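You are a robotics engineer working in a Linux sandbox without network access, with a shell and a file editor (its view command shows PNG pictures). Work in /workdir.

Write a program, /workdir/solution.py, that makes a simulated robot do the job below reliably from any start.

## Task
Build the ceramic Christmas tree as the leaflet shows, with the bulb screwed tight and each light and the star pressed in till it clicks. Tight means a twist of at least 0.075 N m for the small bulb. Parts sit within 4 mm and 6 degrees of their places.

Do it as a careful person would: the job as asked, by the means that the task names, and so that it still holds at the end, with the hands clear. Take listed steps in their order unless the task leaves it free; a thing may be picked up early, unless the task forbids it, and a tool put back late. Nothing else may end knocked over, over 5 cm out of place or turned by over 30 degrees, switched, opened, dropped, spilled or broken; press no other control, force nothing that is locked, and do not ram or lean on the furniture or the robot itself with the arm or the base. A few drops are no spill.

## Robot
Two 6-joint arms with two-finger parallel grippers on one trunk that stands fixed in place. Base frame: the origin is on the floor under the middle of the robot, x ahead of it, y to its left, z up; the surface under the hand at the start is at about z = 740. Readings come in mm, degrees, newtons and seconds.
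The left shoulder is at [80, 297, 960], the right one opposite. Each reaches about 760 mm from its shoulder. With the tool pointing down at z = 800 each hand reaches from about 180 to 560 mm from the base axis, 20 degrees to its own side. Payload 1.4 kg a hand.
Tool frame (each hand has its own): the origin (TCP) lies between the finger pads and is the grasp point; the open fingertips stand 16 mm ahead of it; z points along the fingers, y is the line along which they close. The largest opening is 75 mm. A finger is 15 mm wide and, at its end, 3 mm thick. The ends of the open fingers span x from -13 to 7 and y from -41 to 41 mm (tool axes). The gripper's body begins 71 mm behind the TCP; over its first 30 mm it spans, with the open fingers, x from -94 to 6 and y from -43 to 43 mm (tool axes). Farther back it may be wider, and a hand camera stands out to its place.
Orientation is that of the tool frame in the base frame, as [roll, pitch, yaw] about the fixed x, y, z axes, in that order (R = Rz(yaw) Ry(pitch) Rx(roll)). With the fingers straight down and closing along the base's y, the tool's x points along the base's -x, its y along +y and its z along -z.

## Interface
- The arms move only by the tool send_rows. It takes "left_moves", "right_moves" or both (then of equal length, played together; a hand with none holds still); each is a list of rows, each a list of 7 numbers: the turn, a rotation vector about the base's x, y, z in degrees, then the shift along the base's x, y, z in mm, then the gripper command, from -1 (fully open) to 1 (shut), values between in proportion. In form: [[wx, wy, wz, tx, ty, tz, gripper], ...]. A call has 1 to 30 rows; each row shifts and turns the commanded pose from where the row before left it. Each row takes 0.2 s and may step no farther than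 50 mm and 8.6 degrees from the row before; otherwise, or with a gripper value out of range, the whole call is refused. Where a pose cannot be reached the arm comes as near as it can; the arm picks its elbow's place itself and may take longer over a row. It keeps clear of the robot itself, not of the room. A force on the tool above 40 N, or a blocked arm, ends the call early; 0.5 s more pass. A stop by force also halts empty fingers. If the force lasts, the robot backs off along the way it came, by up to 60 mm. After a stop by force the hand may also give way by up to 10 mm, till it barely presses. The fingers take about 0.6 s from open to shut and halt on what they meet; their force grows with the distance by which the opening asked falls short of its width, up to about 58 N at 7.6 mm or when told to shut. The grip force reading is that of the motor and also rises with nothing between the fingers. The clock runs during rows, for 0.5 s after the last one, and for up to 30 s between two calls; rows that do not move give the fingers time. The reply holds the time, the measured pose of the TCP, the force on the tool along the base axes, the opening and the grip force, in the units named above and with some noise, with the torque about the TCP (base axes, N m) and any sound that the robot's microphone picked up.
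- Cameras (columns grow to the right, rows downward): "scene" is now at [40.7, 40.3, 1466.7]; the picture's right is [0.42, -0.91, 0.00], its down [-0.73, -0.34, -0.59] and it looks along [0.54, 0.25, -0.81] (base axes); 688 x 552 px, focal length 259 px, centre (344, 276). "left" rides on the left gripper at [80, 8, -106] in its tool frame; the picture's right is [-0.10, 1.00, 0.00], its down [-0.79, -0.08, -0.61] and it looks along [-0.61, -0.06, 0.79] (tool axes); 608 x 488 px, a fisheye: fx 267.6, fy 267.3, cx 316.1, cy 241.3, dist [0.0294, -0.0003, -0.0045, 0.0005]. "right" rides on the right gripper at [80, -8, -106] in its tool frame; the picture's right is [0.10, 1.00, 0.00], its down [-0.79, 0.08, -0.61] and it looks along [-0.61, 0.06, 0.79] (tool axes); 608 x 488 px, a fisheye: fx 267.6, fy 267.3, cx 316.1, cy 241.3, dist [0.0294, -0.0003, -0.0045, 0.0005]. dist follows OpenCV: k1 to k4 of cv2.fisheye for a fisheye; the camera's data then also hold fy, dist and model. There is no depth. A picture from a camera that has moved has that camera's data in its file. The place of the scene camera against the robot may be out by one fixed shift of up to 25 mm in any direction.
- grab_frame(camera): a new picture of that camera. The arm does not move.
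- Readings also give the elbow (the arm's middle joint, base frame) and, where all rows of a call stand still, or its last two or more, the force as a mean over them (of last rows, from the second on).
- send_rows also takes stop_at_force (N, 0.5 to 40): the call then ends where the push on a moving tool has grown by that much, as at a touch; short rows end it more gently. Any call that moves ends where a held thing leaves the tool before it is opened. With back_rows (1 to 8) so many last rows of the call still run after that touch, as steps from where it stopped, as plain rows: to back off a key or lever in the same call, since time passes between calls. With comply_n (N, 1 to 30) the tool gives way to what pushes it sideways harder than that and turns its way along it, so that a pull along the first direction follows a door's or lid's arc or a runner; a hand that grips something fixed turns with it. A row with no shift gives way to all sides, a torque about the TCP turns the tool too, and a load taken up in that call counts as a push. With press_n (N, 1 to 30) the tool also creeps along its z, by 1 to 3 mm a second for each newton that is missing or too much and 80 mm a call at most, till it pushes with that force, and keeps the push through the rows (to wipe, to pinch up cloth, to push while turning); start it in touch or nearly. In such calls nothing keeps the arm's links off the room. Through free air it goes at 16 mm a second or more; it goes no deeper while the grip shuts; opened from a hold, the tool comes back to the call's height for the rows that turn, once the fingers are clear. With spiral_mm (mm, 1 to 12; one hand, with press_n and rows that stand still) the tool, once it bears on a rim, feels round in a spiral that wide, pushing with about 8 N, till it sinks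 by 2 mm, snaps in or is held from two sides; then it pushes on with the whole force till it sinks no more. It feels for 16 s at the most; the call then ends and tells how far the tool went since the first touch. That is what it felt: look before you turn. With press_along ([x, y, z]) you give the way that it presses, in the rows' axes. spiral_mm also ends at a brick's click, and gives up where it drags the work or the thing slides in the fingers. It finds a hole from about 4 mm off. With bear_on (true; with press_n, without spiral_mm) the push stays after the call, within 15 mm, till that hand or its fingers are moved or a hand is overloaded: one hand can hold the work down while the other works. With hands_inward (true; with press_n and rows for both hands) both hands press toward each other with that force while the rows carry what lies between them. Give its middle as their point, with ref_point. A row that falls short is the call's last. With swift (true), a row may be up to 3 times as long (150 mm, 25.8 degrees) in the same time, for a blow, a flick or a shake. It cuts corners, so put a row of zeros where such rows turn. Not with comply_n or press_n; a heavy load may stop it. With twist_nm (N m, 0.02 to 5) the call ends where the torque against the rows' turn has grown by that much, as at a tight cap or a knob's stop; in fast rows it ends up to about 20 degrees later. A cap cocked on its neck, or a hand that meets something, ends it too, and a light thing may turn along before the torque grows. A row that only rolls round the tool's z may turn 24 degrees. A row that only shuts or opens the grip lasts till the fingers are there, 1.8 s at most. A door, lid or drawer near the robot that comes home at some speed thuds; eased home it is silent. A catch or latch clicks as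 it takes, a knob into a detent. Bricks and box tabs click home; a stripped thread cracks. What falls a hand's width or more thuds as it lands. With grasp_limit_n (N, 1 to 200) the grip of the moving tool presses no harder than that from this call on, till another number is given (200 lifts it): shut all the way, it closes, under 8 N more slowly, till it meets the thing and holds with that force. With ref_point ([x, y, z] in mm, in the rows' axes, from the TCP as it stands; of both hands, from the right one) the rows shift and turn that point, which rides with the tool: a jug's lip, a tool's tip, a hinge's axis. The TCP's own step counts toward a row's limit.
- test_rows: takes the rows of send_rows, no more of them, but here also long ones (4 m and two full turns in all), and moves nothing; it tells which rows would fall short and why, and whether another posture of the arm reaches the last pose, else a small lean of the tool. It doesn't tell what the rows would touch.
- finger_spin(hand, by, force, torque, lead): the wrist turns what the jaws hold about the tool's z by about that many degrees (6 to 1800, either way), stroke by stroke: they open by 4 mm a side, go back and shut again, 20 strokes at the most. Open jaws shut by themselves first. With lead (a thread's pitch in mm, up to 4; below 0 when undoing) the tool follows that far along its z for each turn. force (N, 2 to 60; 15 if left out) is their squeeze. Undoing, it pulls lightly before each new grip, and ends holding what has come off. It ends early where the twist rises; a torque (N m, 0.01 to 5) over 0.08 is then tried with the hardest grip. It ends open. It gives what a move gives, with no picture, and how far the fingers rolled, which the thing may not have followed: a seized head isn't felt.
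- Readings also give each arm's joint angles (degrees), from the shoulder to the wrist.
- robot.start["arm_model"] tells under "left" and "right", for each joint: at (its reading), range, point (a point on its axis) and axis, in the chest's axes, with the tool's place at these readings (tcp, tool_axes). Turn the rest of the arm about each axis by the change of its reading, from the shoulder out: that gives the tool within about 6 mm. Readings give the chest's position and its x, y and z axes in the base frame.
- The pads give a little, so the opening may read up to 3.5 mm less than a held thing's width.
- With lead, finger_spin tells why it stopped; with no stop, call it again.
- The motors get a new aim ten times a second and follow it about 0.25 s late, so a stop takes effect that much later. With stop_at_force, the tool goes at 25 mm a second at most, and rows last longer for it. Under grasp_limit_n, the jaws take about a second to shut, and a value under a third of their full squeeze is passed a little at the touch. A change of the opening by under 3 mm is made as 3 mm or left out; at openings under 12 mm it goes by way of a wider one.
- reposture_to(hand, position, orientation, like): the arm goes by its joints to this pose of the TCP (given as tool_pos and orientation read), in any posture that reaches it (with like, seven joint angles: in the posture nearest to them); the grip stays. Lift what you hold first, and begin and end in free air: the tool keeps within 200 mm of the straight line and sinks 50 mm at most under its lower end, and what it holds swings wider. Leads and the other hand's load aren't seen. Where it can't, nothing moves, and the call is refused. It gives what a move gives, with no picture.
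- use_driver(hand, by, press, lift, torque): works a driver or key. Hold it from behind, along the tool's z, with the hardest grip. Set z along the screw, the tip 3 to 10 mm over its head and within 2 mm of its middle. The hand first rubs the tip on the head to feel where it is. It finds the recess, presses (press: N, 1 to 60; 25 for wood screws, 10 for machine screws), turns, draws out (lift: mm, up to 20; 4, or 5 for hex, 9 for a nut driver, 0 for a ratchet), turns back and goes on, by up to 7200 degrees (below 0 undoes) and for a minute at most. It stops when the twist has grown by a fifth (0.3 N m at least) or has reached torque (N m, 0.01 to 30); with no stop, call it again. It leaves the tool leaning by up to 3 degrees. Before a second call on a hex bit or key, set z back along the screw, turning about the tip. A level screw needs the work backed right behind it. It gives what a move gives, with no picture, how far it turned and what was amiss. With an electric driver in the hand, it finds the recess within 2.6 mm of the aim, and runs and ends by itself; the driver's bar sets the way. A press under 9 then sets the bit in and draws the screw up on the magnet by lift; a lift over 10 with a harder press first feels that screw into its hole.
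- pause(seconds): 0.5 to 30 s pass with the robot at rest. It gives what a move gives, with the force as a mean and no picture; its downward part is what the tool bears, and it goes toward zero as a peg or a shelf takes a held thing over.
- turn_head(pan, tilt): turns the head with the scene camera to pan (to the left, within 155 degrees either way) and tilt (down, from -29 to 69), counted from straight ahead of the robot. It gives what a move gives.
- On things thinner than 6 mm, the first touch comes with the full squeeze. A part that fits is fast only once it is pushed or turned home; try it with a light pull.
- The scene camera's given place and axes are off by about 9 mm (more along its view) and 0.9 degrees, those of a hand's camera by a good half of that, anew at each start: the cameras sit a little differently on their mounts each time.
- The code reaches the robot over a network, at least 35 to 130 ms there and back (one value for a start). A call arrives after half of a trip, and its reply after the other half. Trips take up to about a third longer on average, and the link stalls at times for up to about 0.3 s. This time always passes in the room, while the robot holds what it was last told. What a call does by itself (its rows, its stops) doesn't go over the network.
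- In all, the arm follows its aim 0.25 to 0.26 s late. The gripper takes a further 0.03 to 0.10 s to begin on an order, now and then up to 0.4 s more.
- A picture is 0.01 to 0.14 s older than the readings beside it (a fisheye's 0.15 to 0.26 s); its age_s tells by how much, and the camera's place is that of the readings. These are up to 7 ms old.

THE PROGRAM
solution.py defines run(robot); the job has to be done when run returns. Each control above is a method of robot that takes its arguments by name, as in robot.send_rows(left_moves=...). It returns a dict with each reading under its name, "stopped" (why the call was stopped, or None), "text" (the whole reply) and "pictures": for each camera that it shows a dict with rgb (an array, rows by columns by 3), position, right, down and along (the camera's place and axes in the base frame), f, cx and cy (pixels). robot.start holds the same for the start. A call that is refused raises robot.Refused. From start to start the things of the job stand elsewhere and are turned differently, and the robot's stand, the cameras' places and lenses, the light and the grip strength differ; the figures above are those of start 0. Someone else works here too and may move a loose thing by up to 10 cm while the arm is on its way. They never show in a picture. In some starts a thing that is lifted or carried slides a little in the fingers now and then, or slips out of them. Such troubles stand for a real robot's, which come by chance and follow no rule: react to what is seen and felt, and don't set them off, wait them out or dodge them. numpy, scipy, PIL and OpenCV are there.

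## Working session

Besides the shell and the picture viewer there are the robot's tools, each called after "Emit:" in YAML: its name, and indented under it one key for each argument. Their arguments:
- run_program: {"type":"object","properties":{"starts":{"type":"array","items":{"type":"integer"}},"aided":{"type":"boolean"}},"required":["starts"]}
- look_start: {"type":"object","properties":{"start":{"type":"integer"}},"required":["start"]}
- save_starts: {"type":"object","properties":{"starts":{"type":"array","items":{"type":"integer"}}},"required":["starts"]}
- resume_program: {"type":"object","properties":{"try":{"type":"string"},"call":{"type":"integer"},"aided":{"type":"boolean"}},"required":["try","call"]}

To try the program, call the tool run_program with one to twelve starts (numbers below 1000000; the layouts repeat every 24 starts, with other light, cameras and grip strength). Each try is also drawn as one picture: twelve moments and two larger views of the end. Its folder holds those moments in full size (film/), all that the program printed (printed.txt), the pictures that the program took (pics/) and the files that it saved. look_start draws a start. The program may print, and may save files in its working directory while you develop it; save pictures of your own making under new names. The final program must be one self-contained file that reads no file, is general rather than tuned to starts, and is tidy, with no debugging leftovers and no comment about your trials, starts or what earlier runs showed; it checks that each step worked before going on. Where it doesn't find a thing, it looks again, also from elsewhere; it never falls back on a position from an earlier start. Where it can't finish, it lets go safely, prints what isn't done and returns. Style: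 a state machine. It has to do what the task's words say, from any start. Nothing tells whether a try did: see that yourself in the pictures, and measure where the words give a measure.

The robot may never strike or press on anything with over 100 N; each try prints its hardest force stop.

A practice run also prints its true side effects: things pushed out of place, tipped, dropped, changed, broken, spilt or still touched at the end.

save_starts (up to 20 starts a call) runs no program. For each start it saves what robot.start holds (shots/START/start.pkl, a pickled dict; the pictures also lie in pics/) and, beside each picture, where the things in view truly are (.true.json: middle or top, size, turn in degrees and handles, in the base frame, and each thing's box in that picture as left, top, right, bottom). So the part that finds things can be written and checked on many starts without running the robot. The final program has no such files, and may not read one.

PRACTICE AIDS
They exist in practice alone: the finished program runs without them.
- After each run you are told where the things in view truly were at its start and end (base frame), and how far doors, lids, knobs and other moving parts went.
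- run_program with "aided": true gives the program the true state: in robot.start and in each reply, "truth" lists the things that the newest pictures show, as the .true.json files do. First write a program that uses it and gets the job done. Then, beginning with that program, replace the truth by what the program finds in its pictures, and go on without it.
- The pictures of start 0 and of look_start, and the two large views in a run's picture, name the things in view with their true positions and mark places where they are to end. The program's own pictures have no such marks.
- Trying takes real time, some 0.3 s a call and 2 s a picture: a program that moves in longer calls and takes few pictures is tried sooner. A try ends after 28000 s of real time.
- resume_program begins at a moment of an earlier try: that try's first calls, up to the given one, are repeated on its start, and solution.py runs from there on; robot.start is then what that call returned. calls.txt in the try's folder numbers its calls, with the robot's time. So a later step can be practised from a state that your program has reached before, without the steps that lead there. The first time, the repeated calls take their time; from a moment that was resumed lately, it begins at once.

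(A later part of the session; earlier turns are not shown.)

View /tmp/m.png

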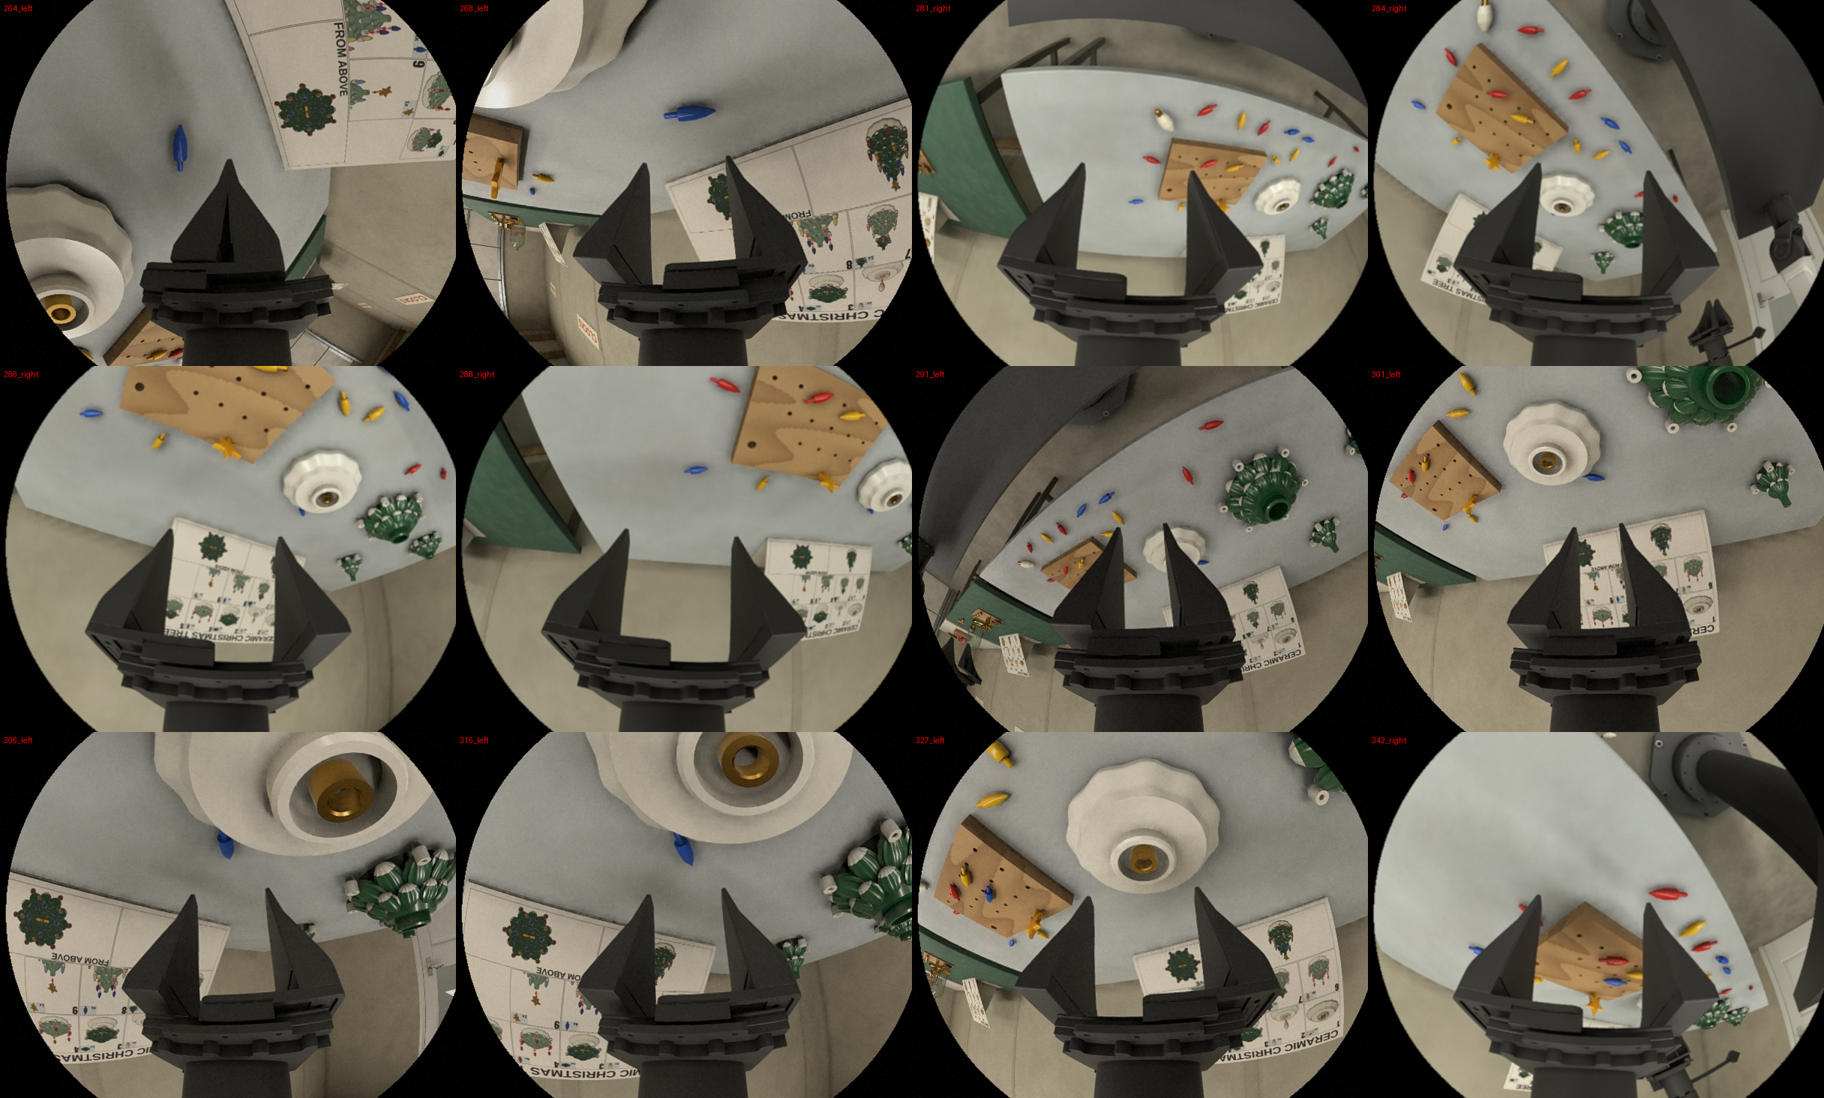

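```bash
cd /workdir/runs; nproc; for d in 050_*; do echo $d $(stat -c '%y' $d/pics/000_left.png | cut -c12-19) $(stat -c '%y' $d/solution.py | cut -c12-19) $(stat -c '%y' $d/film.png | cut -c12-19) $(wc -l < $d/calls.txt) $(ls $d/pics/*.png | wc -l); done; cd 050_start244; ls pics/*.png | tail -130 | tr '\n' ' ' | sed 's/pics\///g'
```

```text
2
050_start236 00:00:00 04:07:29 00:00:00 1013 267
050_start237 00:00:00 04:08:54 00:00:00 1045 280
050_start238 00:00:00 04:08:12 00:00:00 1020 254
050_start239 00:00:00 04:08:11 00:00:00 690 205
050_start240 00:00:00 04:08:55 00:00:00 953 234
050_start241 00:00:00 04:08:10 00:00:00 1113 310
050_start242 00:00:00 04:08:11 00:00:00 1219 350
050_start243 00:00:00 04:08:54 00:00:00 1003 259
050_start244 00:00:00 04:07:27 00:00:00 1362 363
050_start245 00:00:00 04:07:28 00:00:00 1020 256
050_start246 00:00:00 04:07:28 00:00:00 1068 288
050_start247 00:00:00 04:08:51 00:00:00 1005 262
482_left.png 488_left.png 491_right.png 498_right.png 499_left.png 501_right.png 502_left.png 504_right.png 505_left.png 507_right.png 508_left.png 510_right.png 520_right.png 530_left.png 537_left.png 541_right.png 547_right.png 548_left.png 550_right.png 551_left.png 553_right.png 554_left.png 556_right.png 566_right.png 578_left.png 584_left.png 587_right.png 593_right.png 594_left.png 596_right.png 597_left.png 599_right.png 600_left.png 602_right.png 613_left.png 615_left.png 622_left.png 630_left.png 636_left.png 639_right.png 646_right.png 647_left.png 649_right.png 650_left.png 652_right.png 653_left.png 655_right.png 665_right.png 675_left.png 682_left.png 685_right.png 692_right.png 693_left.png 695_right.png 696_left.png 698_right.png 699_left.png 701_right.png 711_right.png 721_left.png 728_left.png 731_right.png 738_right.png 739_left.png 741_right.png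 742_left.png 744_right.png 745_left.png 747_right.png 757_right.png 768_left.png 774_left.png 778_right.png 785_right.png 786_left.png 788_right.png 789_left.png 791_right.png 792_left.png 794_right.png 795_left.png 797_right.png 809_left.png 820_left.png 826_left.png 830_right.png 847_right.png 849_right.png 851_right.png 853_right.png 856_left.png 858_left.png 860_left.png 862_left.png 864_left.png 866_left.png 871_right.png 882_left.png 889_left.png 892_right.png 899_right.png 900_left.png 902_right.png 903_left.png 905_right.png 906_left.png 908_right.png 909_left.png 911_right.png 912_left.png 914_right.png 926_left.png 928_left.png 935_left.png 944_left.png 960_right.png 962_right.png 964_right.png 966_right.png 969_left.png 971_left.png 973_left.png 975_left.png 977_left.png 979_left.png 983_left.png 989_left.png 992_right.png 998_right.png 999_left.png 
```

```bash
cd /workdir/dev; cat src/50_find.py; cat mock.py | head -120
```

```text
# ---------------------------------------------------------------- finding things

LEAST_TINT = {"red": 0.19, "yellow": 0.2, "blue": 0.24, "gold": 0.25, "green": 0.1}


def coloured(rgb, colour):
    """Which pixels are of a colour."""
    red, green, blue = np.moveaxis(rgb, -1, 0)
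    top = rgb.max(-1) + 15
    if colour == "cream":
        return (top > 110) & (red - blue < 0.2 * top) & ((red - blue > 0.045 * top) | (top > 255))
    if colour == "gold":
        return (tint(rgb, "gold") > 0.15 * top) & (tint(rgb, "yellow") > 0.07 * top) & (red > green)
    return (tint(rgb, colour) > LEAST_TINT[colour] * top) & ((red > green) | (colour != "yellow"))


def patches(view, colour):
    """The pixels of each patch of a colour."""
    mask = coloured(cv2.GaussianBlur(view.rgb, (0, 0), 0.8), colour).astype(np.uint8)
    mask = cv2.morphologyEx(mask, cv2.MORPH_CLOSE, np.ones((3, 3), np.uint8))
    count, labels, stats, _ = cv2.connectedComponentsWithStats(mask)
    return [np.argwhere(labels == k)[:, ::-1].astype(float) for k in range(1, count)
            if 12 < stats[k, cv2.CC_STAT_AREA] < 6000]


def within_sight(view, scene, place):
    """Whether a place lies on the table, near the camera, and is no part of what the leaflet shows."""
    way = np.linspace(place, view.at, 10)
    return (170 < place[0] < 830 and -540 < place[1] < 950 and np.linalg.norm(place - view.at) < 520
            and not (scene.leaflet and scene.leaflet.distance(way).min() < -10))


def refine(view, piece, reach, swing):
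    """The piece moved along what it rests on, by up to reach, and turned by up to swing, onto its edges."""
    points, normals = outline(view, piece.shape, piece.foot, piece.axes)
    moves = [[reach, 0, 0], [0, reach, 0]] + [np.cross(np.radians(swing) * UP, points - piece.middle)] * (swing > 0)
    shares, score, part = fit_edges(view, piece.colour, points, normals, np.broadcast_arrays(points, *moves)[1:])
    spin = turn(UP * swing * shares[-1])
    middle = piece.middle + np.r_[reach * shares[:2], 0]
    fitted = copy.copy(piece)
    fitted.foot, fitted.axes = middle + spin @ (piece.foot - piece.middle), spin @ piece.axes
    fitted.view, fitted.score, fitted.part = view, score, part
    fitted.quality = part ** 4 / np.linalg.norm(middle - view.at)
    return fitted


def best_fit(view, guesses, reach, swing):
    """The best of the guesses, each laid onto the edges, or None if none has edges nearly all round."""
    fits = [refine(view, guess, reach, swing * (guess.lying or guess.kind == "star")) for guess in guesses]
    best = max(fits, key=lambda fit: fit.score)
    return refine(view, best, 1.5, 5 * (best.lying or best.kind == "star")) if best.part > 0.6 else None


def covered(view, piece):
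    """How many pixels the piece would cover."""
    return cv2.contourArea(cv2.convexHull(view.project(piece.foot + piece.shape[-1] @ piece.axes.T).astype(np.float32)))


def loose_patches(view, scene, colour, others=()):
    """The patches of a colour near by, but for those of the tree and of other things: pixels, level and places."""
    known = [tier.socket(k) + 10 * UP for tier in scene.tiers for k in tier.filled]
    known = view.project(np.array(known + [piece.middle for piece in [*scene.fitted, *others]]).reshape(-1, 3))
    for pixels in patches(view, colour):
        level = level_at(scene.board, view.on_level(pixels.mean(0), BOARD_TOP + 6))
        points = view.on_level(pixels, level + 6)
        if within_sight(view, scene, points.mean(0)) and not np.any(cdist(known, pixels) < 5):
            yield pixels, level, points


def spread(points):
    """How far places scatter across and along their length, and the heading of that length."""
    squares, ways = np.linalg.eigh(np.cov(points[:, :2].T))
    return np.sqrt(np.abs(squares)), bearing(ways[:, 1])


def halves(points):
    """The places of a patch, cut in two so that each part is most like a light."""
    sides = [(points - points.mean(0)) @ heading(yaw) > 0 for yaw in range(0, 180, 15)]
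    return min(([points[side], points[~side]] for side in sides),
               key=lambda parts: sum(np.abs(spread(part)[0] - (3.5, 9.5)) @ (2, 1) for part in parts))


def laid_on(points, colour, level):
    """A light laid along the places of a patch, either way round."""
    yaw = spread(points)[1]
    return [Piece.laid(colour, points.mean(0) - 2 * heading(way), way, level) for way in (yaw, yaw + 180)]


def lights_in(view, scene, colours=COLOURS):
    """The loose lights in a picture: standing in the board, or lying singly or two together."""
    holes, found = on_board(scene.board, BOARD_HOLES), []
    for colour in colours:
        for pixels, level, points in loose_patches(view, scene, colour, scene.loose("star")):
            guesses, waist = laid_on(points, colour, level), view.on_level(pixels.mean(0), BOARD_TOP + 11)
            guesses += [Piece.stood(colour, hole) for hole in holes if apart(hole, waist) < 9]
            size = len(pixels) / covered(view, guesses[0])
            lights = [best_fit(view, guesses, 4, 20)] if 0.45 < size < 2.4 else []
            if 1.5 < size < 3.2 and not any(light and not light.lying and light.part > 0.9 for light in lights):
                pair = [best_fit(view, laid_on(part, colour, level), 5, 25) for part in halves(points)]
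                lights = pair if all(pair) and apart(pair[0].middle, pair[1].middle) > 9 else lights
            found += lights
    return [light for light in found if light is not None and light.part > 0.7]


def glassy(view, bulb):
    """Whether what lies inside a fitted outline has the colour of the bulb's glass."""
    inside = bulb.middle + 0.5 * (outline(view, bulb.shape, bulb.foot, bulb.axes)[0] - bulb.middle)
    return coloured(view.sample(inside[None]), "cream").mean() > 0.6


def bulbs_in(view, scene):
    """What may be the bulb in a picture: a brass cap with cream glass beside it."""
    found = []
    for pixels in patches(view, "gold"):
        level = level_at(scene.board, view.on_level(pixels.mean(0), BOARD_TOP + 12))
        points = view.on_level(pixels, level + 12)
        cap = points.mean(0)
        if not (within_sight(view, scene, cap) and 2 < np.ptp(points, axis=0).max() < 24):
            continue
        yaws = np.arange(0, 360, 10)
        lanes = [[cap + s * heading(yaw) + side * heading(yaw + 90) for s in range(14, 38, 4)
                  for side in (-19, -4, 0, 4, 19)] for yaw in yaws]
        cream = coloured(view.sample(np.array(lanes)).reshape(len(yaws), -1, 5, 3).mean(1), "cream")
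        score = cream[:, 1:4].sum(1) - cream[:, [0, 4]].sum(1)
        if score.max() >= 2:
            yaw = bearing(sum(heading(yaw) for yaw in yaws[score == score.max()]))
            found.append(best_fit(view, [Piece.laid("bulb", cap + 20 * heading(yaw), yaw, level)], 6, 20))
    return [bulb for bulb in found if bulb is not None and bulb.part > 0.75 and glassy(view, bulb)]


def glasses_in(view, scene):
    """What may be the bulb where its glass hides its cap. The white sockets of the tiers look much the same."""
    found = []
    for pixels, level, _ in loose_patches(view, scene, "cream"):
        middle = view.on_level(pixels.mean(0), level + 11)
        guesses = [Piece.laid("bulb", middle - 3 * heading(yaw), yaw, level) for yaw in range(0, 360, 30)]
        free = all(apart(middle, tier.foot) > tier.ring + 30 for tier in scene.rounds())
        if free and 0.5 < len(pixels) / covered(view, guesses[0]) < 1.6:
            found.append(best_fit(view, guesses, 5, 20))
    return [bulb for bulb in found if bulb is not None and bulb.part > 0.85 and glassy(view, bulb)]


def stars_in(view, scene):
    """What may be the star in a picture: standing in the board or, once the yellow lights are gone, lying."""
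    hole, found = on_board(scene.board, STAR_HOLE), []
    if np.linalg.norm(hole - view.at) < 450:
        found.append(best_fit(view, [Piece.stood("star", hole, yaw) for yaw in range(0, 180, 30)], 4, 20))
    for pixels, level, points in loose_patches(view, scene, "yellow") if scene.tiers[-1].stacked else []:
        if 25 < np.ptp(points, axis=0).max() < 80:
            guesses = [Piece.laid("star", view.on_level(pixels.mean(0), level + height) + 4 * heading(yaw), yaw, level,
                                  on_edge) for on_edge, height in ((False, 5), (True, 16)) for yaw in range(0, 360, 24)]
            found += [star for star in [best_fit(view, guesses, 4, 15)] if star and star.part > 0.8]
    return [star for star in found if star is not None]


def gather(sightings):
    """Sightings of the same piece as one group, the best of each first."""
    groups = []
    for piece in sorted(sightings, key=lambda piece: -piece.quality):
        near = [group for group in groups
                if apart(piece.middle, group[0].middle) < (24 if piece.kind == group[0].kind else 10)
                and not any(other.view is piece.view and apart(other.middle, piece.middle) > 9 for other in group)]
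        if near:
            group = min(near, key=lambda group: apart(piece.middle, group[0].middle))
            group += [piece] * (piece.kind == group[0].kind)
        else:
            groups.append([piece])
    return groups


def surest(sightings):
    """A list of the one piece that the most pictures show well. It is empty if there are no sightings."""
    groups = sorted(gather(sightings), key=lambda group: -len({piece.view for piece in group}) * group[0].part ** 8)
    return [group[0] for group in groups[:1]]


def solid(views, colour, level):
    """Map of how deep each place on a level lies inside things of a colour, by all pictures, and those places."""
    votes, step = 0, 4
    for view in views:
        rgb, points = view.plan(np.array([500.0, 300.0, level]), 660, step)
        mask = cv2.morphologyEx(coloured(cv2.blur(rgb, (2, 2)), colour).astype(np.uint8), cv2.MORPH_CLOSE,
                                cv2.getStructuringElement(cv2.MORPH_ELLIPSE, (7, 7))) > 0
        near = np.linalg.norm(points - view.at, axis=2) < 650
        votes = votes + near * np.where(mask, 1.0, -1.5 * (rgb.min(2) > 95))
    x, y = points[..., 0], points[..., 1]
    inside = (votes > 0) & (x > 230) & (x < 900) & (y > -350) & (y < 900)
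    return step * cv2.distanceTransform(inside.astype(np.uint8), cv2.DIST_L2, 5), points


def discs(views, colour, level, leaflet=None):
    """Middles and radii of the round things of a colour that cross a level, largest first."""
    depth, points = solid(views, colour, level)
    if leaflet is not None:
        depth[leaflet._replace(half=np.add(leaflet.half, (10, 100)), lean=0).distance(points) < 0] = 0
    found = []
    while depth.max() > 20:
        radius = depth.max()
        peak = points[np.unravel_index(depth.argmax(), depth.shape)]
        distance = np.linalg.norm(points - peak, axis=2)
        found.append((points[(distance < 15) & (depth > radius - 4)].mean(0), radius))
        depth[distance < 1.3 * radius + 25] = 0
    return found


def find_leaflet(views):
    """The box that the leaflet stands in, from the straight front edge of the largest stretch of paper. Or None."""
    depth, points = solid(views, "cream", TABLE)
    _, labels, stats, _ = cv2.connectedComponentsWithStats((depth > 12).astype(np.uint8))
    for label in 1 + np.argsort(-stats[1:, cv2.CC_STAT_AREA]):
        columns = np.nonzero((labels == label).any(0))[0]
        front = points[(labels == label).argmax(0)[columns], columns]
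        lines = [(yaw, np.abs((front - point) @ heading(yaw)) < 5) for yaw in range(-24, 25) for point in front[::8]]
        yaw, near = max(lines, key=lambda line: line[1].sum())
        along = front[near] @ heading(yaw + 90)
        if near.sum() > 45 and front[near, 0].mean() > 480:
            middle = (front[near] @ heading(yaw)).mean() + 134, (along.min() + along.max()) / 2, 1030
            return Box(turn([0, 0, yaw]) @ middle, yaw, (150, np.ptp(along) / 2 + 20), 0.35)
    return None


def open_sockets(view, middle, reach):
    """Middles of the empty white sockets whose mouths lie about level with middle."""
    step = 0.6
    rgb, points = view.plan(middle, reach, step)
    white = rgb.min(2)
    ring = np.array([cv2.filter2D(white, -1, disc(6.2, step, 4.2, k)) for k in range(6)])
    hole = cv2.filter2D(white, -1, disc(2.6, step))
    rough = (ring.min(0) - hole) / (ring.max(0) + 20)
    fine = (cv2.filter2D(white, -1, disc(6.0, step, 3.4)) - hole) / (ring.max(0) + 20)
    likely = (rough > 0.1) & (ring.min(0) > 90) & (ring.min(0) > 0.7 * ring.max(0))
    likely = cv2.dilate(likely.astype(np.uint8), np.ones((3, 3), np.uint8))
    return peaks(np.where(likely > 0, fine, 0).astype(np.float32), points, 0.12, 9)


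def fit_tier(view, tier, reach):
    """Place a tier by its sockets and the lights in them, within reach of where it was. Returns how many were seen."""
    level = tier.foot[2] + tier.mouth
    marks = list(open_sockets(view, tier.foot + tier.mouth * UP, tier.ring + reach + 10))
    if tier.filled:
        for pixels in patches(view, tier.colour):
            guess = Piece.stood(tier.colour, view.on_level(pixels.mean(0), level + 12) - 11 * UP)
            if abs(apart(guess.foot, tier.foot) - tier.ring) < reach + 5 and len(pixels) > 0.6 * covered(view, guess):
                light = refine(view, guess, 4, 0)
                marks += [np.r_[light.foot[:2], level]] * int(light.part > 0.7)
    marks, period, best = np.array(marks).reshape(-1, 3), 360 / tier.count, None
    for (a, b), half in itertools.product(itertools.permutations(marks, 2), np.radians([period / 2, period])):
        if abs(apart(a, b) / (2 * tier.ring * np.sin(half)) - 1) < 0.1:
            middle = (a + b) / 2 + cross(UP, b - a) / 2 / np.tan(half)
            yaw = tier.yaw + wrap(bearing(a - middle) - tier.yaw, period)
            radius = apart(a, middle)
            distance = cdist(marks, [middle + radius * heading(yaw + period * k) for k in range(tier.count)])
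            near = distance.min(1) < 5
            merit = near.sum() - apart(middle, tier.foot) / 100 - abs(radius - tier.ring) / 10
            if apart(middle, tier.foot) < reach and (not best or merit > best[0]):
                best = merit, middle, yaw, view.project(marks[near]), distance.argmin(1)[near]
    if best is None:
        return 0
    _, middle, yaw, pixels, numbers = best

    def residual(x):
        mouths = tier.mouths()[numbers] @ turn([0, 0, x[3]]).T + x[:3]
        return np.r_[(view.project(mouths) - pixels).ravel() / 0.5, (x[2] - tier.level) / 2.5]

    x, _ = least_squares(residual, [*middle[:2], tier.foot[2], yaw], np.full(4, 0.05))
    tier.foot, tier.axes = x[:3], turn([0, 0, x[3]])
    return len(numbers)


def fit_base(view, base, reach):
    """Place the base by the inner rim of its collar. Returns whether that was seen."""
    top = base.foot + base.height * UP
    points, normals = outline(view, WELL, top)
    shares, _, part = fit_edges(view, "dark", points, normals, [[reach, 0, 0], [0, reach, 0]])
    if part > 0.6:
        base.foot = base.foot + np.r_[reach * shares, 0]
    return part > 0.6


def pieces_in(view, scene, kind):
    if kind in COLOURS:
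        return lights_in(view, scene, [kind])
    return bulbs_in(view, scene) if kind == "bulb" else stars_in(view, scene)


def find_again(view, scene, thing):
    """Place a thing anew by a close picture, also where it has been moved meanwhile. Returns whether it was seen."""
    if thing is scene.base:
        return fit_base(view, thing, 10) and fit_base(view, thing, 2)
    if isinstance(thing, Tier):
        return (fit_tier(view, thing, 20) or fit_tier(view, thing, 115)) and fit_tier(view, thing, 6) > 0
    if not thing.lying:
        foot, part = sight(view, thing.colour, thing.shape, thing.foot, 14, thing.axes)
        if part > 0.7:
            thing.foot = foot
            return True
    others = [piece for piece in scene.loose(thing.kind) if piece is not thing]
    seen = [piece for piece in pieces_in(view, scene, thing.kind) if apart(piece.middle, thing.middle) < 130
            and all(apart(piece.middle, other.middle) > min(20, apart(piece.middle, thing.middle)) for other in others)]
    if all(apart(piece.middle, thing.middle) > 12 for piece in seen):
        seen += [piece for piece in [best_fit(view, [thing], 8, 15)] if piece and piece.part > 0.8]
    if seen:
        thing.lie_as(min(seen, key=lambda piece: apart(piece.middle, thing.middle)))
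    return bool(seen)


def find_neighbours(view, scene, piece):
    """Place anew the lights that lie close to a piece, and note those that were not known."""
    done = [piece]
    for light in lights_in(view, scene):
        if light.part > 0.9 and (10 if piece.kind in COLOURS else 25) < apart(light.middle, piece.middle) < 60:
            known = [other for other in scene.loose(light.kind)
                     if other not in done and apart(other.middle, light.middle) < 40]
            done.append(min(known, key=lambda other: apart(other.middle, light.middle), default=light))
            done[-1].lie_as(light)
            scene.pieces += [light] * (not known)


def find_board(views, board):
    """The board as the picture with most of its holes shows it, near where it was."""
    middle = on_board(board, BOARD_MIDDLE)
    near = sorted(views, key=lambda view: np.linalg.norm(view.at - middle))[:4]
    matches = [match for match in [match_board(dark_holes(view, middle, 240)) for view in near] if match]
    return max(matches, key=lambda match: len(match[0]))[2] if matches else board


def follow_board(view, scene):
    """Note by a close picture where the board has crept under the fingers, and the pieces on it with it."""
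    was, middle = scene.board, on_board(scene.board, BOARD_MIDDLE)
    board = find_board([view], was) if np.linalg.norm(middle - view.at) < 330 else was
    if apart(on_board(board, BOARD_MIDDLE), middle) < 12:
        scene.board, spin = board, turn([0, 0, board[2] - was[2]])
        for piece in [piece for piece in scene.pieces if piece.middle[2] > BOARD_TOP]:
            piece.foot, piece.axes = on_board(board, BOARD_MIDDLE) + spin @ (piece.foot - middle), spin @ piece.axes


def nearest(views, thing):
    return sorted(views, key=lambda view: np.linalg.norm(view.at - thing.foot))[:4]


def find_base(views, base, leaflet):
    """Place the base, unless it is hidden."""
    before = base.foot
    for middle, radius in sorted(discs(views, "cream", 758, leaflet), key=lambda disc: abs(disc[1] - 68)):
        base.foot = np.r_[middle[:2], TABLE]
        if 45 < radius < 85 and middle[1] < 650 and any(fit_base(view, base, 16) for view in nearest(views, base)):
            return
    base.foot = before


def find_tiers(views, scene):
    """Place the tiers that are still to be stacked: on the table, or on the tree if the next one has fallen there."""
    green, tree = discs(views, "green", 762, scene.leaflet), scene.base.foot
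    for tier in [tier for tier in scene.tiers if not tier.stacked]:
        size = 0.78 * tier.ring
        places = [np.r_[middle[:2], TABLE] for middle, radius in sorted(green, key=lambda disc: abs(disc[1] - size))
                  if abs(radius - size) < 14 and (tree is None or apart(middle, tree) > 110)]
        if tree is not None and tier is scene.next_tier:
            places.append(np.r_[tree[:2], tier.seat])
        for place in places:
            tier.foot, tier.level = place, place[2]
            if any(fit_tier(view, tier, 30) > 1 for view in nearest(views, tier)):
                break
        else:
            tier.foot = None


def find_pieces(views, scene):
    """List the loose pieces."""
    scene.pieces, fitted = [], [piece.kind for piece in scene.fitted]
    if "bulb" not in fitted:
        scene.pieces += (surest([bulb for view in views for bulb in bulbs_in(view, scene) if bulb.part > 0.85])
                         or surest([bulb for view in views for bulb in glasses_in(view, scene)]))
    if "star" not in fitted:
        scene.pieces += surest([star for view in views for star in stars_in(view, scene)])
    for group in gather([light for view in views for light in lights_in(view, scene)]):
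        light = next((light for light in group if not light.lying and light.part > 0.9), group[0])
        free = all(apart(light.middle, tier.foot) > 0.8 * tier.ring for tier in scene.rounds()) and all(
            min(apart(light.foot, star.foot), apart(light.middle, star.foot)) > 20 for star in scene.loose("star"))
        if free and (len(group) > 1 or light.part > 0.85):
            scene.pieces.append(light)


def take_stock(scene, views):
    """Fill the scene with what a set of pictures shows. The tree itself is looked at from close by, as work goes on."""
    scene.board, scene.leaflet = find_board(views, scene.board), scene.leaflet or find_leaflet(views)
    if scene.top is scene.base:
        find_base(views, scene.base, scene.leaflet)
    find_tiers(views, scene)
    find_pieces(views, scene)
    if scene.extent is None:
        corners = on_board(scene.board, BOARD_MIDDLE + [(*(BOARD_HALF * [i, j]), 0) for i in (-1, 1) for j in (-1, 1)])
        seen = np.vstack([corners, *[thing.foot for thing in scene.rounds() + scene.pieces]])
        scene.extent, scene.board_was = (seen[:, :2].min(0), seen[:, :2].max(0)), scene.board
# whole job against a kinematic mock: python3 mock.py LAYOUT... [flat|edge]
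import lib,time,traceback
from plot import *
SC=pickle.load(open('/workdir/dev/scenes.pkl','rb')); G=lib.__dict__; M={}
def send(s,arm,aims,still,**o):
    M['calls']+=1+len(aims)//30; M['rows']+=len(aims)+still
    o=s.other(arm); ob=o.body(o.q)
    for q in aims[::2]+aims[-1:]:
        d=between_arms(arm.body(q),ob)
        if d<M['arm'][0]: M['arm']=(round(d),M['state'],arm.name)
    if isinstance(arm.held,Piece) and len(aims)>6:
        P=np.array([arm.pose(q)[0] for q in aims]); M.setdefault('carry',[]).append((arm.held.kind,arm.name,M['state'],len(aims),round(P[:,2].max()),round(P[:,2].mean()),round(P[-1,2]),round(P[:,0].min())))
    if aims: arm.aim=np.array(aims[-1]); arm.q=arm.aim-arm.torques(arm.aim,arm.weight*UP)/STIFFNESS
Rig.send=send
def jaws(s,arm,gap,force=200):
    M['calls']+=1; arm.gap=gap if gap else M.pop('w',0); return arm.gap
Rig.jaws=jaws
def drive(s,arm,*a): M['calls']+=1; s.clicked=True; arm.push=Push(arm.q,0,PAD,np.zeros(3))
Rig.drive=drive; Rig.press=drive
def look(s,a): M['calls']+=1; return 1
Rig.look=look
Rig.call=lambda s,c,**k: dict(stopped='twist',text='')
Rig.pin=lambda s,a:None
_take=Hands.take
def take(s,t,g,**k): M['w']=4.5 if g.slide==-14 else t.width; return _take(s,t,g,**k)
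Hands.take=take
_screw=Hands.screw
def screw(s,t): M['w']=21; return _screw(s,t)
Hands.screw=screw
_rake=Hands.rake
def rake(s,p,st): _rake(s,p,st); p.foot=p.foot+st.pull/2
Hands.rake=rake
Guide.offset=lambda s:s.near_mouth-s.rig.right.where(s.rig.right.held_at); Guide.depth=lambda s:5; Hands.check_hang=lambda s:None
G['find_neighbours']=G['follow_board']=lambda *a:None; G['find_again']=lambda *a:True; G['sight']=lambda v,c,sh,o,*a:(o,1.0); G['open_sockets']=lambda v,m,r:[m]; G['take_stock']=lambda *a:None
def mock(n,mode=None):
    sc,L,R=copy.deepcopy(SC[n]); b=Builder.__new__(Builder); b.scene=sc; b.left,b.right=L,R; b.planner=Planner(sc,L,R)
    b.rig=Rig.__new__(Rig); b.rig.scene=sc; b.rig.left,b.rig.right=b.rig.arms=(L,R); b.rig.clicked=False; b.hands=Hands(b.rig,sc)
    for a in (L,R): a.lag={1:np.zeros(6),-1:np.zeros(6)}; a.force=np.zeros(3); a.aim=a.q.copy()
    b.site=b.station=None; b.parts=b.steps=b.surveys=b.trims=b.turns=b.stops=0; b.troubles=[]; b.ready=False
    if mode=='crept': sc.board_was=sc.board+[40,0,0]; mode=None
    M.update(calls=0,rows=0,arm=(999,)); state='choose'; t0=time.time()
    while state and len(b.troubles)<4:
        if state=='star' and mode:
            s=sc.loose('star')[0]; l=Piece.laid('star',np.array([330,100,0]) if mode=='flat' else on_board(sc.board,[30,-90,0]),37*n,TABLE if mode=='flat' else BOARD_TOP,mode=='edge'); s.foot,s.axes=l.foot,l.axes; mode=None
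        M['state']=state; state=b.step(state)
    print(n,'%.0fs'%(time.time()-t0),state,M['calls'],M['rows'],M['arm'],flush=True)
    C=M.pop('carry',[]); print('   carries',len(C),'rows',sum(c[3] for c in C),'rows>880',sum(c[3] for c in C if c[5]>880),'mean peak',round(np.mean([c[4] for c in C])),'high:',[c for c in C if c[4]>max(c[6]+25,895) or c[7]<225],flush=True)
if __name__=='__main__':
    for n in sys.argv[1:]:
        try: mock(int(n.split(':')[0]),(n.split(':')+[None])[1])
        except Exception: traceback.print_exc()
```

```bash
cd /workdir/dev; cat src/20_arm.py; cat lib.py | head -80
```

```text
# ---------------------------------------------------------------- arms

JOINTS = [0, 1, 3, 4, 5, 6]
STRAIGHT = 17.0  # degrees at which the elbow is all but straight
DEAD_BAND = np.array([0.05, 0.2, 0.15, 0.45, 0.45, 0.45])  # degrees by which friction holds each joint back
PLAY = np.array([0.07, 0.0, 0.0, 0.03, 0.09, 0.08])  # degrees of backlash behind each motor
STIFFNESS = np.array([6.5, 6.5, 6.5, 0.21, 0.18, 0.18])  # N m a degree between aim and motor
SAG = np.array([0.0, 0.045, 0.0, 0.42, 1.1, 0.0])  # degrees a N m between motor and link, under the arm's weight
YIELD = np.array([0.02, 0.02, 0.02, 0.85, 1.5, 0.0])  # the same under a load on the tool
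# Calibration: joint offsets, camera shift and turn on its mount, shift and lean of the arm's foot.
SPREAD = np.array([2.5, 2.5, 2.5, 2.5, 2.5, 2.5, 6, 6, 6, 1.5, 1.5, 1.5, 10, 10, 5, 1, 1])
PAD = np.array([0.0, 0.0, 10.0])


def balls(*chains):
    """Balls as rows of x, y, z and radius, from chains given by their first ball, last ball and count."""
    return np.concatenate([np.linspace(first, last, count) for first, last, count in chains])


NO_BALLS = np.zeros((0, 4))
FINGER = balls(((5, 1.5, 15, 1.5), (-5, 1.5, 15, 1.5), 3),
               ((5, 1, 7, 1), (5, 1, -70, 1), 9), ((5, 4, 7, 1), (5, 21, -65, 1), 9),
               ((-11, 1, 8, 1), (-60, 1, -39, 1), 8), ((-11, 3.5, 8, 1), (-60, 9, -39, 1), 8),
               ((-68, 1, -44, 1), (-93, 1, -53, 1), 4), ((-68, 10, -44, 1), (-93, 13, -53, 1), 4),
               ((-8, 6, -15, 5), (-30, 10, -60, 10), 4), ((-45, 7, -50, 7), (-87, 7, -63, 7), 4))
HAND = balls(((-10, -38, -85, 14), (-10, 38, -85, 14), 5), ((-78, -38, -85, 14), (-78, 38, -85, 14), 5),
             ((-44, 0, -105, 42), (-44, 0, -240, 48), 5), ((-10, 0, -115, 6), (65, 0, -113, 10), 7))


class Arm:
    """Kinematics of one arm, both as its motors read it and as it truly stands."""

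    def __init__(self, name, start):
        self.name, self.side = name, 1 if name == "left" else -1
        model, chest = start["arm_model"][name], np.array(start["chest position"], float)
        self.home = np.array(model["at"], float)[JOINTS]
        self.limits = np.array(model["range"], float)[JOINTS]
        self.points = np.array(model["point"], float)[JOINTS] + chest
        self.axes = unit(np.array(model["axis"], float)[JOINTS])
        self.tcp = np.array(model["tcp"], float) + chest
        self.tool = Rotation.from_matrix(np.array(model["tool_axes"]).T).as_matrix()
        self.foot = self.points[0]
        self.calibration, self.gains = np.zeros(17), None
        self.q, self.drift, self.grip = self.home.copy(), np.zeros(6), -1.0
        self.push = None
        self.forget_lag()
        self.read(start)
        self.aim = self.q.copy()
        self.let_go()
        position, rotation = self.forward(self.q)
        picture = start["pictures"][name]
        self.lens_at = rotation.T @ (np.array(picture["position"]) - position)
        self.lens_axes = rotation.T @ picture_axes(picture)

    def forget_lag(self):
        """By how much each joint stops short of its aim, either way, till more is learnt."""
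        self.lag = {1: DEAD_BAND.copy(), -1: -DEAD_BAND}

    def chain(self, q):
        rotation, shift, points, axes = np.eye(3), np.zeros(3), [], []
        for point, axis, angle in zip(self.points, self.axes, q - self.home):
            points.append(rotation @ point + shift)
            axes.append(rotation @ axis)
            step = turn(axis * angle)
            shift = shift + rotation @ (point - step @ point)
            rotation = rotation @ step
        return rotation @ self.tcp + shift, rotation @ self.tool, np.array(points), np.array(axes)

    def forward(self, q):
        return self.chain(q)[:2]

    def inverse(self, position, rotation, q):
        """Joint angles near q for a pose as read, and what is left of the error."""
        q, weight, left = np.array(q, float), np.array([1, 1, 1, 4, 4, 4.0]), []
        for _ in range(30):
            at, facing, points, axes = self.chain(q)
            miss = cv2.Rodrigues(rotation @ facing.T)[0][:, 0]
            error = np.r_[position - at, np.degrees(miss)] * weight
            left.append(np.linalg.norm(error))
            if left[-1] < 0.01 or (len(left) > 8 and left[-1] > 0.9 * left[-4]):
                break
            jac = np.vstack([np.radians(np.cross(axes, at - points).T), axes.T]) * weight[:, None]
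            step = np.linalg.solve(jac.T @ jac + (0.002 + 0.05 * min(left[-1], 20)) * np.eye(6), jac.T @ error)
            q = np.clip(q + step * min(1, 25 / np.abs(step).max()), *self.limits.T)
        return q, left[-1]

    def read(self, reply):
        """Take new readings, and from their change the side on which each joint's play lies."""
        self.force = np.array(reply[self.name + "_ft_force"], float)
        self.gap = float(reply[self.name + "_finger_gap"])
        rotation = Rotation.from_euler("xyz", reply[self.name + "_orientation"], degrees=True).as_matrix()
        rough = np.array(reply[self.name + "_joint angles"], float)[JOINTS]
        q = self.inverse(np.array(reply[self.name + "_tool_pos"], float), rotation, rough)[0]
        self.drift = np.clip(self.drift + np.where(np.abs(q - self.q) > 0.08, q - self.q, 0) / 0.12, -1, 1)
        self.q = q

    def torques(self, q, force, point=PAD):
        """What each joint has to give for a point of the tool to exert a force."""
        at, facing, points, axes = self.chain(q)
        return np.cross(axes, at + facing @ point - points) @ force / 1000

    def effort(self):
        """What each joint gives toward a push."""
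        return (self.aim - self.q) * STIFFNESS * bool(self.push)

    def bend(self, q, drift):
        """How far the links lie from the motors under their weight and that of the load, and by their play."""
        at, facing, points, axes = self.chain(q)
        centres = np.vstack([(points[1:5] + points[2:6]) / 2, at + facing @ [-38, 0, -105], at + facing @ PAD])
        weights = np.array([11.8, 8.8, 4.4, 3.9, 6.9, self.weight]) / 1000
        torque = np.zeros(6)
        for i in (1, 3, 4):
            torque[i] = axes[i] @ cross(UP, weights[i - 1:] @ (centres[i - 1:] - points[i]))
        return SAG * torque - PLAY * drift

    def true_pose(self, bent, calibration):
        position, rotation = self.forward(bent + calibration[:6])
        lean = turn([calibration[15], calibration[16], 0])
        return self.foot + lean @ (position - self.foot) + calibration[12:15], lean @ rotation

    def pose(self, q=None):
        """True pose of the tool, now or at the given motor angles."""
        drift = self.drift if q is None else 0.0
        q = self.q if q is None else q
        return self.true_pose(q + self.bend(q, drift), self.calibration)

    def where(self, point):
        """True place of a point of the tool."""
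        position, rotation = self.pose()
        return position + rotation @ point

    def mount(self, calibration=None):
        """True place and axes of the camera in the tool frame."""
        c = self.calibration if calibration is None else calibration
        return self.lens_at + c[6:9], turn(c[9:12]) @ self.lens_axes

    def solve(self, position, rotation, seed=None, spare=1.0):
        """Motor angles for a true pose, or None where it lies out of reach."""
        c = self.calibration
        lean = turn([c[15], c[16], 0]).T
        position = self.foot + lean @ (np.asarray(position, float) - c[12:15] - self.foot)
        bent, error = self.inverse(position, lean @ rotation, self.home if seed is None else seed)
        q = bent - c[:6]
        margin = min((q - self.limits[:, 0]).min(), (self.limits[:, 1] - q).min(), (q[2] - STRAIGHT) / 4)
        if error > 0.3 or margin < spare:
            return None
        return q - self.bend(q, 0.0)

    def hand(self, position, rotation, gap):
        """Balls that cover the hand at a pose."""
        finger = FINGER + [0, gap / 2, 0, 0]
        return placed(np.vstack([finger, finger * [1, -1, 1, 1], HAND, [*self.lens_at, 16]]), position, rotation)

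    def body(self, q, gap=None):
        """Balls that cover the hand, its load and, last, the wrist's motor and the forearm."""
        _, _, points, axes = self.chain(q + self.calibration[:6])
        points, pose = points + self.calibration[12:15], self.pose(q)
        motor = [*(points[4] + 26 * self.side * axes[4]), 42]
        links = np.vstack([motor, balls(((*points[2], 50), (*points[3], 48), 6))])
        return np.vstack([self.hand(*pose, self.gap if gap is None else gap), placed(self.bulk, *pose), links])

    def take_up(self, thing, hold):
        """Note that the hand holds a thing, and how that lies in it: the fingers have drawn it to their middle."""
        position, rotation = self.pose()
        self.held, self.hold, self.held_axes = thing, hold, rotation.T @ thing.axes
        self.held_at = rotation.T @ (thing.foot - position) - [0, rotation[:, 1] @ (thing.middle - position), 0]
        self.bulk, self.taken_from = placed(thing.bulk(), self.held_at, self.held_axes), thing.foot.copy()

    def holding_upright(self, foot, yaw):
        """Pose of the tool, at a heading, with which what it holds stands upright on a place."""
        down = -self.held_axes[:, 2]
        rotation = attitude(yaw, np.degrees(np.arctan2(down[0], down[2])))
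        return foot - rotation @ self.held_at, rotation

    def let_go(self):
        self.held, self.weight, self.bulk = None, 0.0, NO_BALLS


def placed(rows, position, rotation):
    return np.c_[rows[:, :3] @ rotation.T + position, rows[:, 3]]


def picture_axes(picture):
    return Rotation.from_matrix(np.array([picture["right"], picture["down"], picture["along"]]).T).as_matrix()
import glob,pickle,json,os,sys
exec(compile(''.join(open(f).read() for f in sorted(glob.glob('/workdir/dev/src/*.py'))),'/tmp/all.py','exec'))
open('/tmp/all.py','w').write(''.join(open(f).read() for f in sorted(glob.glob('/workdir/dev/src/*.py'))))
np.set_printoptions(precision=2,suppress=True,linewidth=170)
CAL0={'left':[-0.22,0.84,-0.24,-3.9,-0.55,-0.45,0.97,0.64,0.39,-0.63,-0.07,-0.81,-16.36,1.22,0.88,0.07,-1.37],'right':[0.41,0.12,0.08,-1.53,1.58,-1.09,2.38,-1.28,-10.33,-0.41,-0.26,1.34,-7.46,2.03,-1.23,0.03,-1.17]}
def start(i): return pickle.load(open(f'/workdir/shots/{i}/start.pkl','rb'))
def picture(f):
    d=json.load(open(f[:-4]+'.json')); d['rgb']=cv2.imread(f)[...,::-1].copy(); return d
def arm0(name,st=0,cal=None):
    A=Arm(name,start(st)); A.calibration=np.array((cal or CAL0)[name]); return A
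def views(run,cal=None,st=0):
    """View for every hand picture of an XRig run, with its log entry"""
    log=[e for e in pickle.load(open(f'/workdir/runs/{run}/log.pkl','rb')) if 'pic' in e]
    fs=[f for f in sorted(glob.glob(f'/workdir/runs/{run}/pics/*.png')) if not os.path.basename(f).startswith('000')]
    fs=fs[len(fs)-len(log):]; out={}; A={n:arm0(n,st,cal) for n in('left','right')}
    for f,e in zip(fs,log):
        if e['pic']=='scene': continue
        a=A[e['pic']]; k=int(e['pic']=='right'); a.q=e['q'][k]; a.drift=e['drift'][k]
        v=View(picture(f),a); v.e=e; v.f=f; out[os.path.basename(f)[:-4]]=v
    return out
def loose_view(f,a):
    p=picture(f); Rt=picture_axes(p)@a.lens_axes.T; at=np.array(p['position'])-Rt@a.lens_at
    a.q=a.inverse(at,Rt,a.home)[0]; a.drift=np.zeros(6); v=View(p,a); v.f=f; return v
def loose_views(run,cal=None,st=0):
    A={n:arm0(n,st,cal) for n in('left','right')}
    for n in A: View(start(st)['pictures'][n],A[n])
    return {os.path.basename(f)[:-4]:loose_view(f,A[f[:-4].split('_')[-1]]) for f in sorted(glob.glob(f'/workdir/runs/{run}/pics/*.png')) if 'scene' not in f}
import types,io
_m=sys.modules.setdefault('sol',types.ModuleType('sol'))
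for _c in (Builder,Rig,Arm,Scene,Tier,Piece,View,Obstacles,Hands,Planner,Grasp,Push): setattr(_m,_c.__name__,_c); _c.__module__='sol'
def load(run):
    d=sorted(glob.glob(f'/workdir/runs/{run}*'),key=len)[0]; L=pickle.load(open(d+'/log.pkl','rb')); b=pickle.loads(L['states']['end'][1])
    fs=[f for f in sorted(glob.glob(d+'/pics/*.png'),key=lambda f:int(os.path.basename(f).split('_')[0])) if 'scene' not in f and not os.path.basename(f).startswith('000')]
    fs=fs[len(fs)-len(L['views']):]
    class Lazy:
        def __len__(s): return len(fs)
        def __getitem__(s,i):
            if isinstance(i,slice): return [s[k] for k in range(len(fs))[i]]
            e=L['views'][i]; a=getattr(b,e['arm']); v=View(picture(fs[i]),a); v.bent=e['bent']; v.place(); v.e=e; v.f=fs[i]; v.n=e['n']; return v
        def at(s,n): return s[[e['n'] for e in L['views']].index(n)]
        def log(s,n): return s.at(n+1)
        entries=L['views']
    return b,Lazy(),L['states']
def truth(st):
    T=[]
    for f in glob.glob(f'/workdir/shots/{st%24}/pics/*.true.json'):
        d=json.load(open(f))
        for t in (d['things'] if isinstance(d,dict) else d):
            if not any(t['centre']==u['centre'] for u in T): T.append(t)
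    return T
def bgr(im): return np.ascontiguousarray(im[...,::-1].clip(0,255).astype(np.uint8))
def zoom(v,at,half=45,s=8,shapes=(),flip=True):
    c=v.project(at).astype(int); im=bgr(v.rgb); im=cv2.copyMakeBorder(im,100,100,100,100,0)
    im=cv2.resize(im[c[1]+100-half:c[1]+100+half,c[0]+100-half:c[0]+100+half],None,fx=s,fy=s,interpolation=cv2.INTER_CUBIC)
    for k,(sh,o,ax) in enumerate(shapes):
        for p in v.project(outline(v,sh,o,ax)[0]): cv2.circle(im,tuple(((p-c+half+.5)*s).astype(int)),1,[(255,0,255),(0,255,255),(255,255,0),(0,255,0)][k%4],-1)
    return np.ascontiguousarray(im[::-1,::-1]) if flip else im
def sheet(ims,cols,f='/tmp/m.png'):
    ims=list(ims)+[np.zeros_like(ims[0])]*(-len(ims)%cols); cv2.imwrite(f,np.vstack([np.hstack(ims[i:i+cols]) for i in range(0,len(ims),cols)]))
Tier.__setstate__=lambda s,d: s.__dict__.update({'level': d['seat'] if d['stacked'] else TABLE, 'width': 2*d['collar'], **d})
Piece.__setstate__=lambda s,d: s.__dict__.update({"whole": FORMS.get(d["kind"], FORMS["light"])[0], **d})
def _sc(s,d):
    s.__dict__.update(d)
    if s.leaflet is not None and not isinstance(s.leaflet,Box): s.leaflet=Box(*s.leaflet,0.35)
    s.__dict__.setdefault('board_was',s.board)
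Scene.__setstate__=_sc
Box.__module__='sol'; _m.Box=Box
```

```bash
cd /workdir/runs; for b in 040 041 042 043 044 045 046 047 048 049 050; do n=$(ls -d ${b}_* | wc -l); d=$(ls -d ${b}_* | head -1); echo $b $n $(stat -c '%y' $d/solution.py | cut -c6-19) $(stat -c '%y' $d | cut -c6-19) $(for x in ${b}_*; do wc -l < $x/calls.txt; done | tr '\n' ' '); done; cd 050_start244; ls pics/*.png | sed 's/pics\///' | sort -n | awk -F_ '$1>1000' | tr '\n' ' '; ls -la /workdir/runs/050_start244/ ; cat /workdir/dev/src/10_geometry.py
```

```text
040 12 12-27 14:58:11 12-27 15:09:29 173 147 157 183 135 301 136 172 162 128 182 307
041 1 12-27 15:26:38 12-27 15:33:30 155
042 1 12-27 15:36:21 12-27 15:40:39 185
043 12 12-27 15:44:11 12-27 15:48:31 71 69 69 72 71 70 69 70 70 71 72 70
044 1 12-27 16:08:41 12-27 16:13:05 113
045 12 12-27 16:26:13 12-27 17:52:54 1406 1311 1192 337 1246 1126 184 697 154 295 437 179
046 12 12-27 18:54:41 12-27 20:26:28 1109 576 1066 959 1005 959 1352 1072 1066 279 1267 513
047 12 12-27 20:59:04 12-27 22:31:20 1288 1085 1022 914 969 1011 1026 1089 954 1055 1077 1024
048 12 12-27 23:36:28 12-28 01:19:52 1115 936 1283 1006 1005 981 1086 1043 1156 1034 966 1027
049 12 12-28 02:09:04 12-28 03:39:37 1003 1035 1051 925 1092 996 1092 1184 1025 1022 1042 983
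050 12 12-28 04:07:29 12-28 05:46:47 1013 1045 1020 690 953 1113 1219 1003 1362 1020 1068 1005
1001_right.png 1002_left.png 1004_right.png 1005_left.png 1007_right.png 1008_left.png 1010_right.png 1011_left.png 1013_right.png 1014_left.png 1016_right.png 1026_right.png 1039_left.png 1045_left.png 1049_right.png 1055_right.png 1056_left.png 1058_right.png 1059_left.png 1061_right.png 1072_left.png 1086_left.png 1092_left.png 1096_right.png 1103_right.png 1104_left.png 1106_right.png 1107_left.png 1109_right.png 1110_left.png 1112_right.png 1130_right.png 1132_right.png 1134_right.png 1136_right.png 1139_left.png 1141_left.png 1143_left.png 1145_left.png 1147_left.png 1149_left.png 1160_right.png 1162_right.png 1164_right.png 1166_right.png 1169_left.png 1172_left.png 1174_left.png 1176_left.png 1178_left.png 1180_left.png 1191_right.png 1193_right.png 1195_right.png 1197_right.png 1200_left.png 1202_left.png 1204_left.png 1206_left.png 1208_left.png 1210_left.png 1221_right.png 1223_right.png 1225_right.png 1227_right.png 1230_left.png 1232_left.png 1234_left.png 1236_left.png 1238_left.png 1240_left.png 1252_right.png 1254_right.png 1256_right.png 1258_right.png 1261_left.png 1263_left.png 1265_left.png 1267_left.png 1269_left.png 1271_left.png 1282_right.png 1284_right.png 1286_right.png 1288_right.png 1291_left.png 1293_left.png 1295_left.png 1297_left.png 1299_left.png 1301_left.png 1312_right.png 1314_right.png 1316_right.png 1318_right.png 1322_left.png 1324_left.png 1326_left.png 1328_left.png 1330_left.png 1332_left.png 1343_right.png 1345_right.png 1347_right.png 1349_right.png 1352_left.png 1354_left.png 1356_left.png 1358_left.png 1360_left.png 1362_left.png 1373_right.png 1375_right.png 1377_right.png 1379_right.png 1382_left.png 1384_left.png 1386_left.png 1388_left.png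 1390_left.png 1392_left.png 1404_right.png 1406_right.png 1408_right.png 1410_right.png 1413_left.png 1415_left.png 1417_left.png 1419_left.png 1421_left.png 1423_left.png total 1372
drwxr-xr-x   4 agent agent    4096 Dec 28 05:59 .
drwxr-xr-x 149 agent agent    4096 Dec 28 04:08 ..
-rw-r--r--   1 agent agent   31548 Jan  1  1970 calls.txt
drwxr-xr-x   2 agent agent    4096 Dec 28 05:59 film
-rw-r--r--   1 agent agent 1184210 Jan  1  1970 film.png
drwxr-xr-x   2 agent agent   32768 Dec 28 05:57 pics
-rw-r--r--   1 agent agent     982 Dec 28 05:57 printed.txt
-rw-r--r--   1 agent agent  127578 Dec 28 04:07 solution.py
"""Builds the ceramic Christmas tree in the leaflet's order: bulb, each tier with its lights, and the star.

Both arms are first calibrated with their hand cameras. The left hand screws the bulb tight, stacks the tiers, turns
each socket to the right hand and holds the tier down; the right hand sets in the bulb, the lights and the star under
the eyes of both cameras. The states of the job are the methods of Builder, at the end of the file.
Lengths are in mm, angles in degrees and forces in newtons.
"""
import collections
import copy
import heapq
import itertools

import cv2
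import numpy as np
from scipy.spatial.distance import cdist
from scipy.spatial.transform import Rotation

# ---------------------------------------------------------------- geometry

UP = np.array([0.0, 0.0, 1.0])
TABLE = 740.0


def turn(vector):
    """Rotation matrix of a rotation vector in degrees."""
    return cv2.Rodrigues(np.radians(np.asarray(vector, float)))[0]


def turn_of(matrix):
    """Rotation vector, in degrees, of a rotation matrix."""
    return Rotation.from_matrix(matrix).as_rotvec(degrees=True)


def unit(v):
    v = np.asarray(v, float)
    return v / np.linalg.norm(v, axis=-1, keepdims=True)


def cross(a, b):
    return np.array([a[1] * b[2] - a[2] * b[1], a[2] * b[0] - a[0] * b[2], a[0] * b[1] - a[1] * b[0]])


def heading(degrees):
    return np.array([np.cos(np.radians(degrees)), np.sin(np.radians(degrees)), 0.0])


def bearing(v):
    return float(np.degrees(np.arctan2(v[1], v[0])))


def apart(a, b):
    """Distance between two places as seen from above."""
    return float(np.hypot(a[0] - b[0], a[1] - b[1]))


def wrap(angle, period=360.0):
    return (angle + period / 2) % period - period / 2


def either_way(*sizes):
    return [0] + [sign * size for size in sizes for sign in (1, -1)]


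def frame_along(axis):
    """Some rotation whose z is the given axis."""
    axis = unit(axis)
    x = unit(cross(np.eye(3)[np.argmin(np.abs(axis))], axis))
    return np.array([x, cross(axis, x), axis]).T


def attitude(yaw, pitch=0.0, roll=0.0):
    """Tool rotation: fingers down, leaned toward the heading yaw by pitch, the camera trailing."""
    return turn([0, 0, yaw]) @ turn([0, -pitch, 0]) @ turn([roll, 0, 0]) @ np.diag([-1.0, 1.0, -1.0])


def least_squares(residual, x, step, rounds=5):
    """Gauss-Newton with forward differences of the given steps."""
    x = np.array(x, float)
    for _ in range(rounds):
        r = residual(x)
        jac = np.array([residual(x + e) - r for e in np.diag(step)]).T
        x = x - step * np.linalg.lstsq(jac, r, rcond=None)[0]
    return x, residual(x)
```

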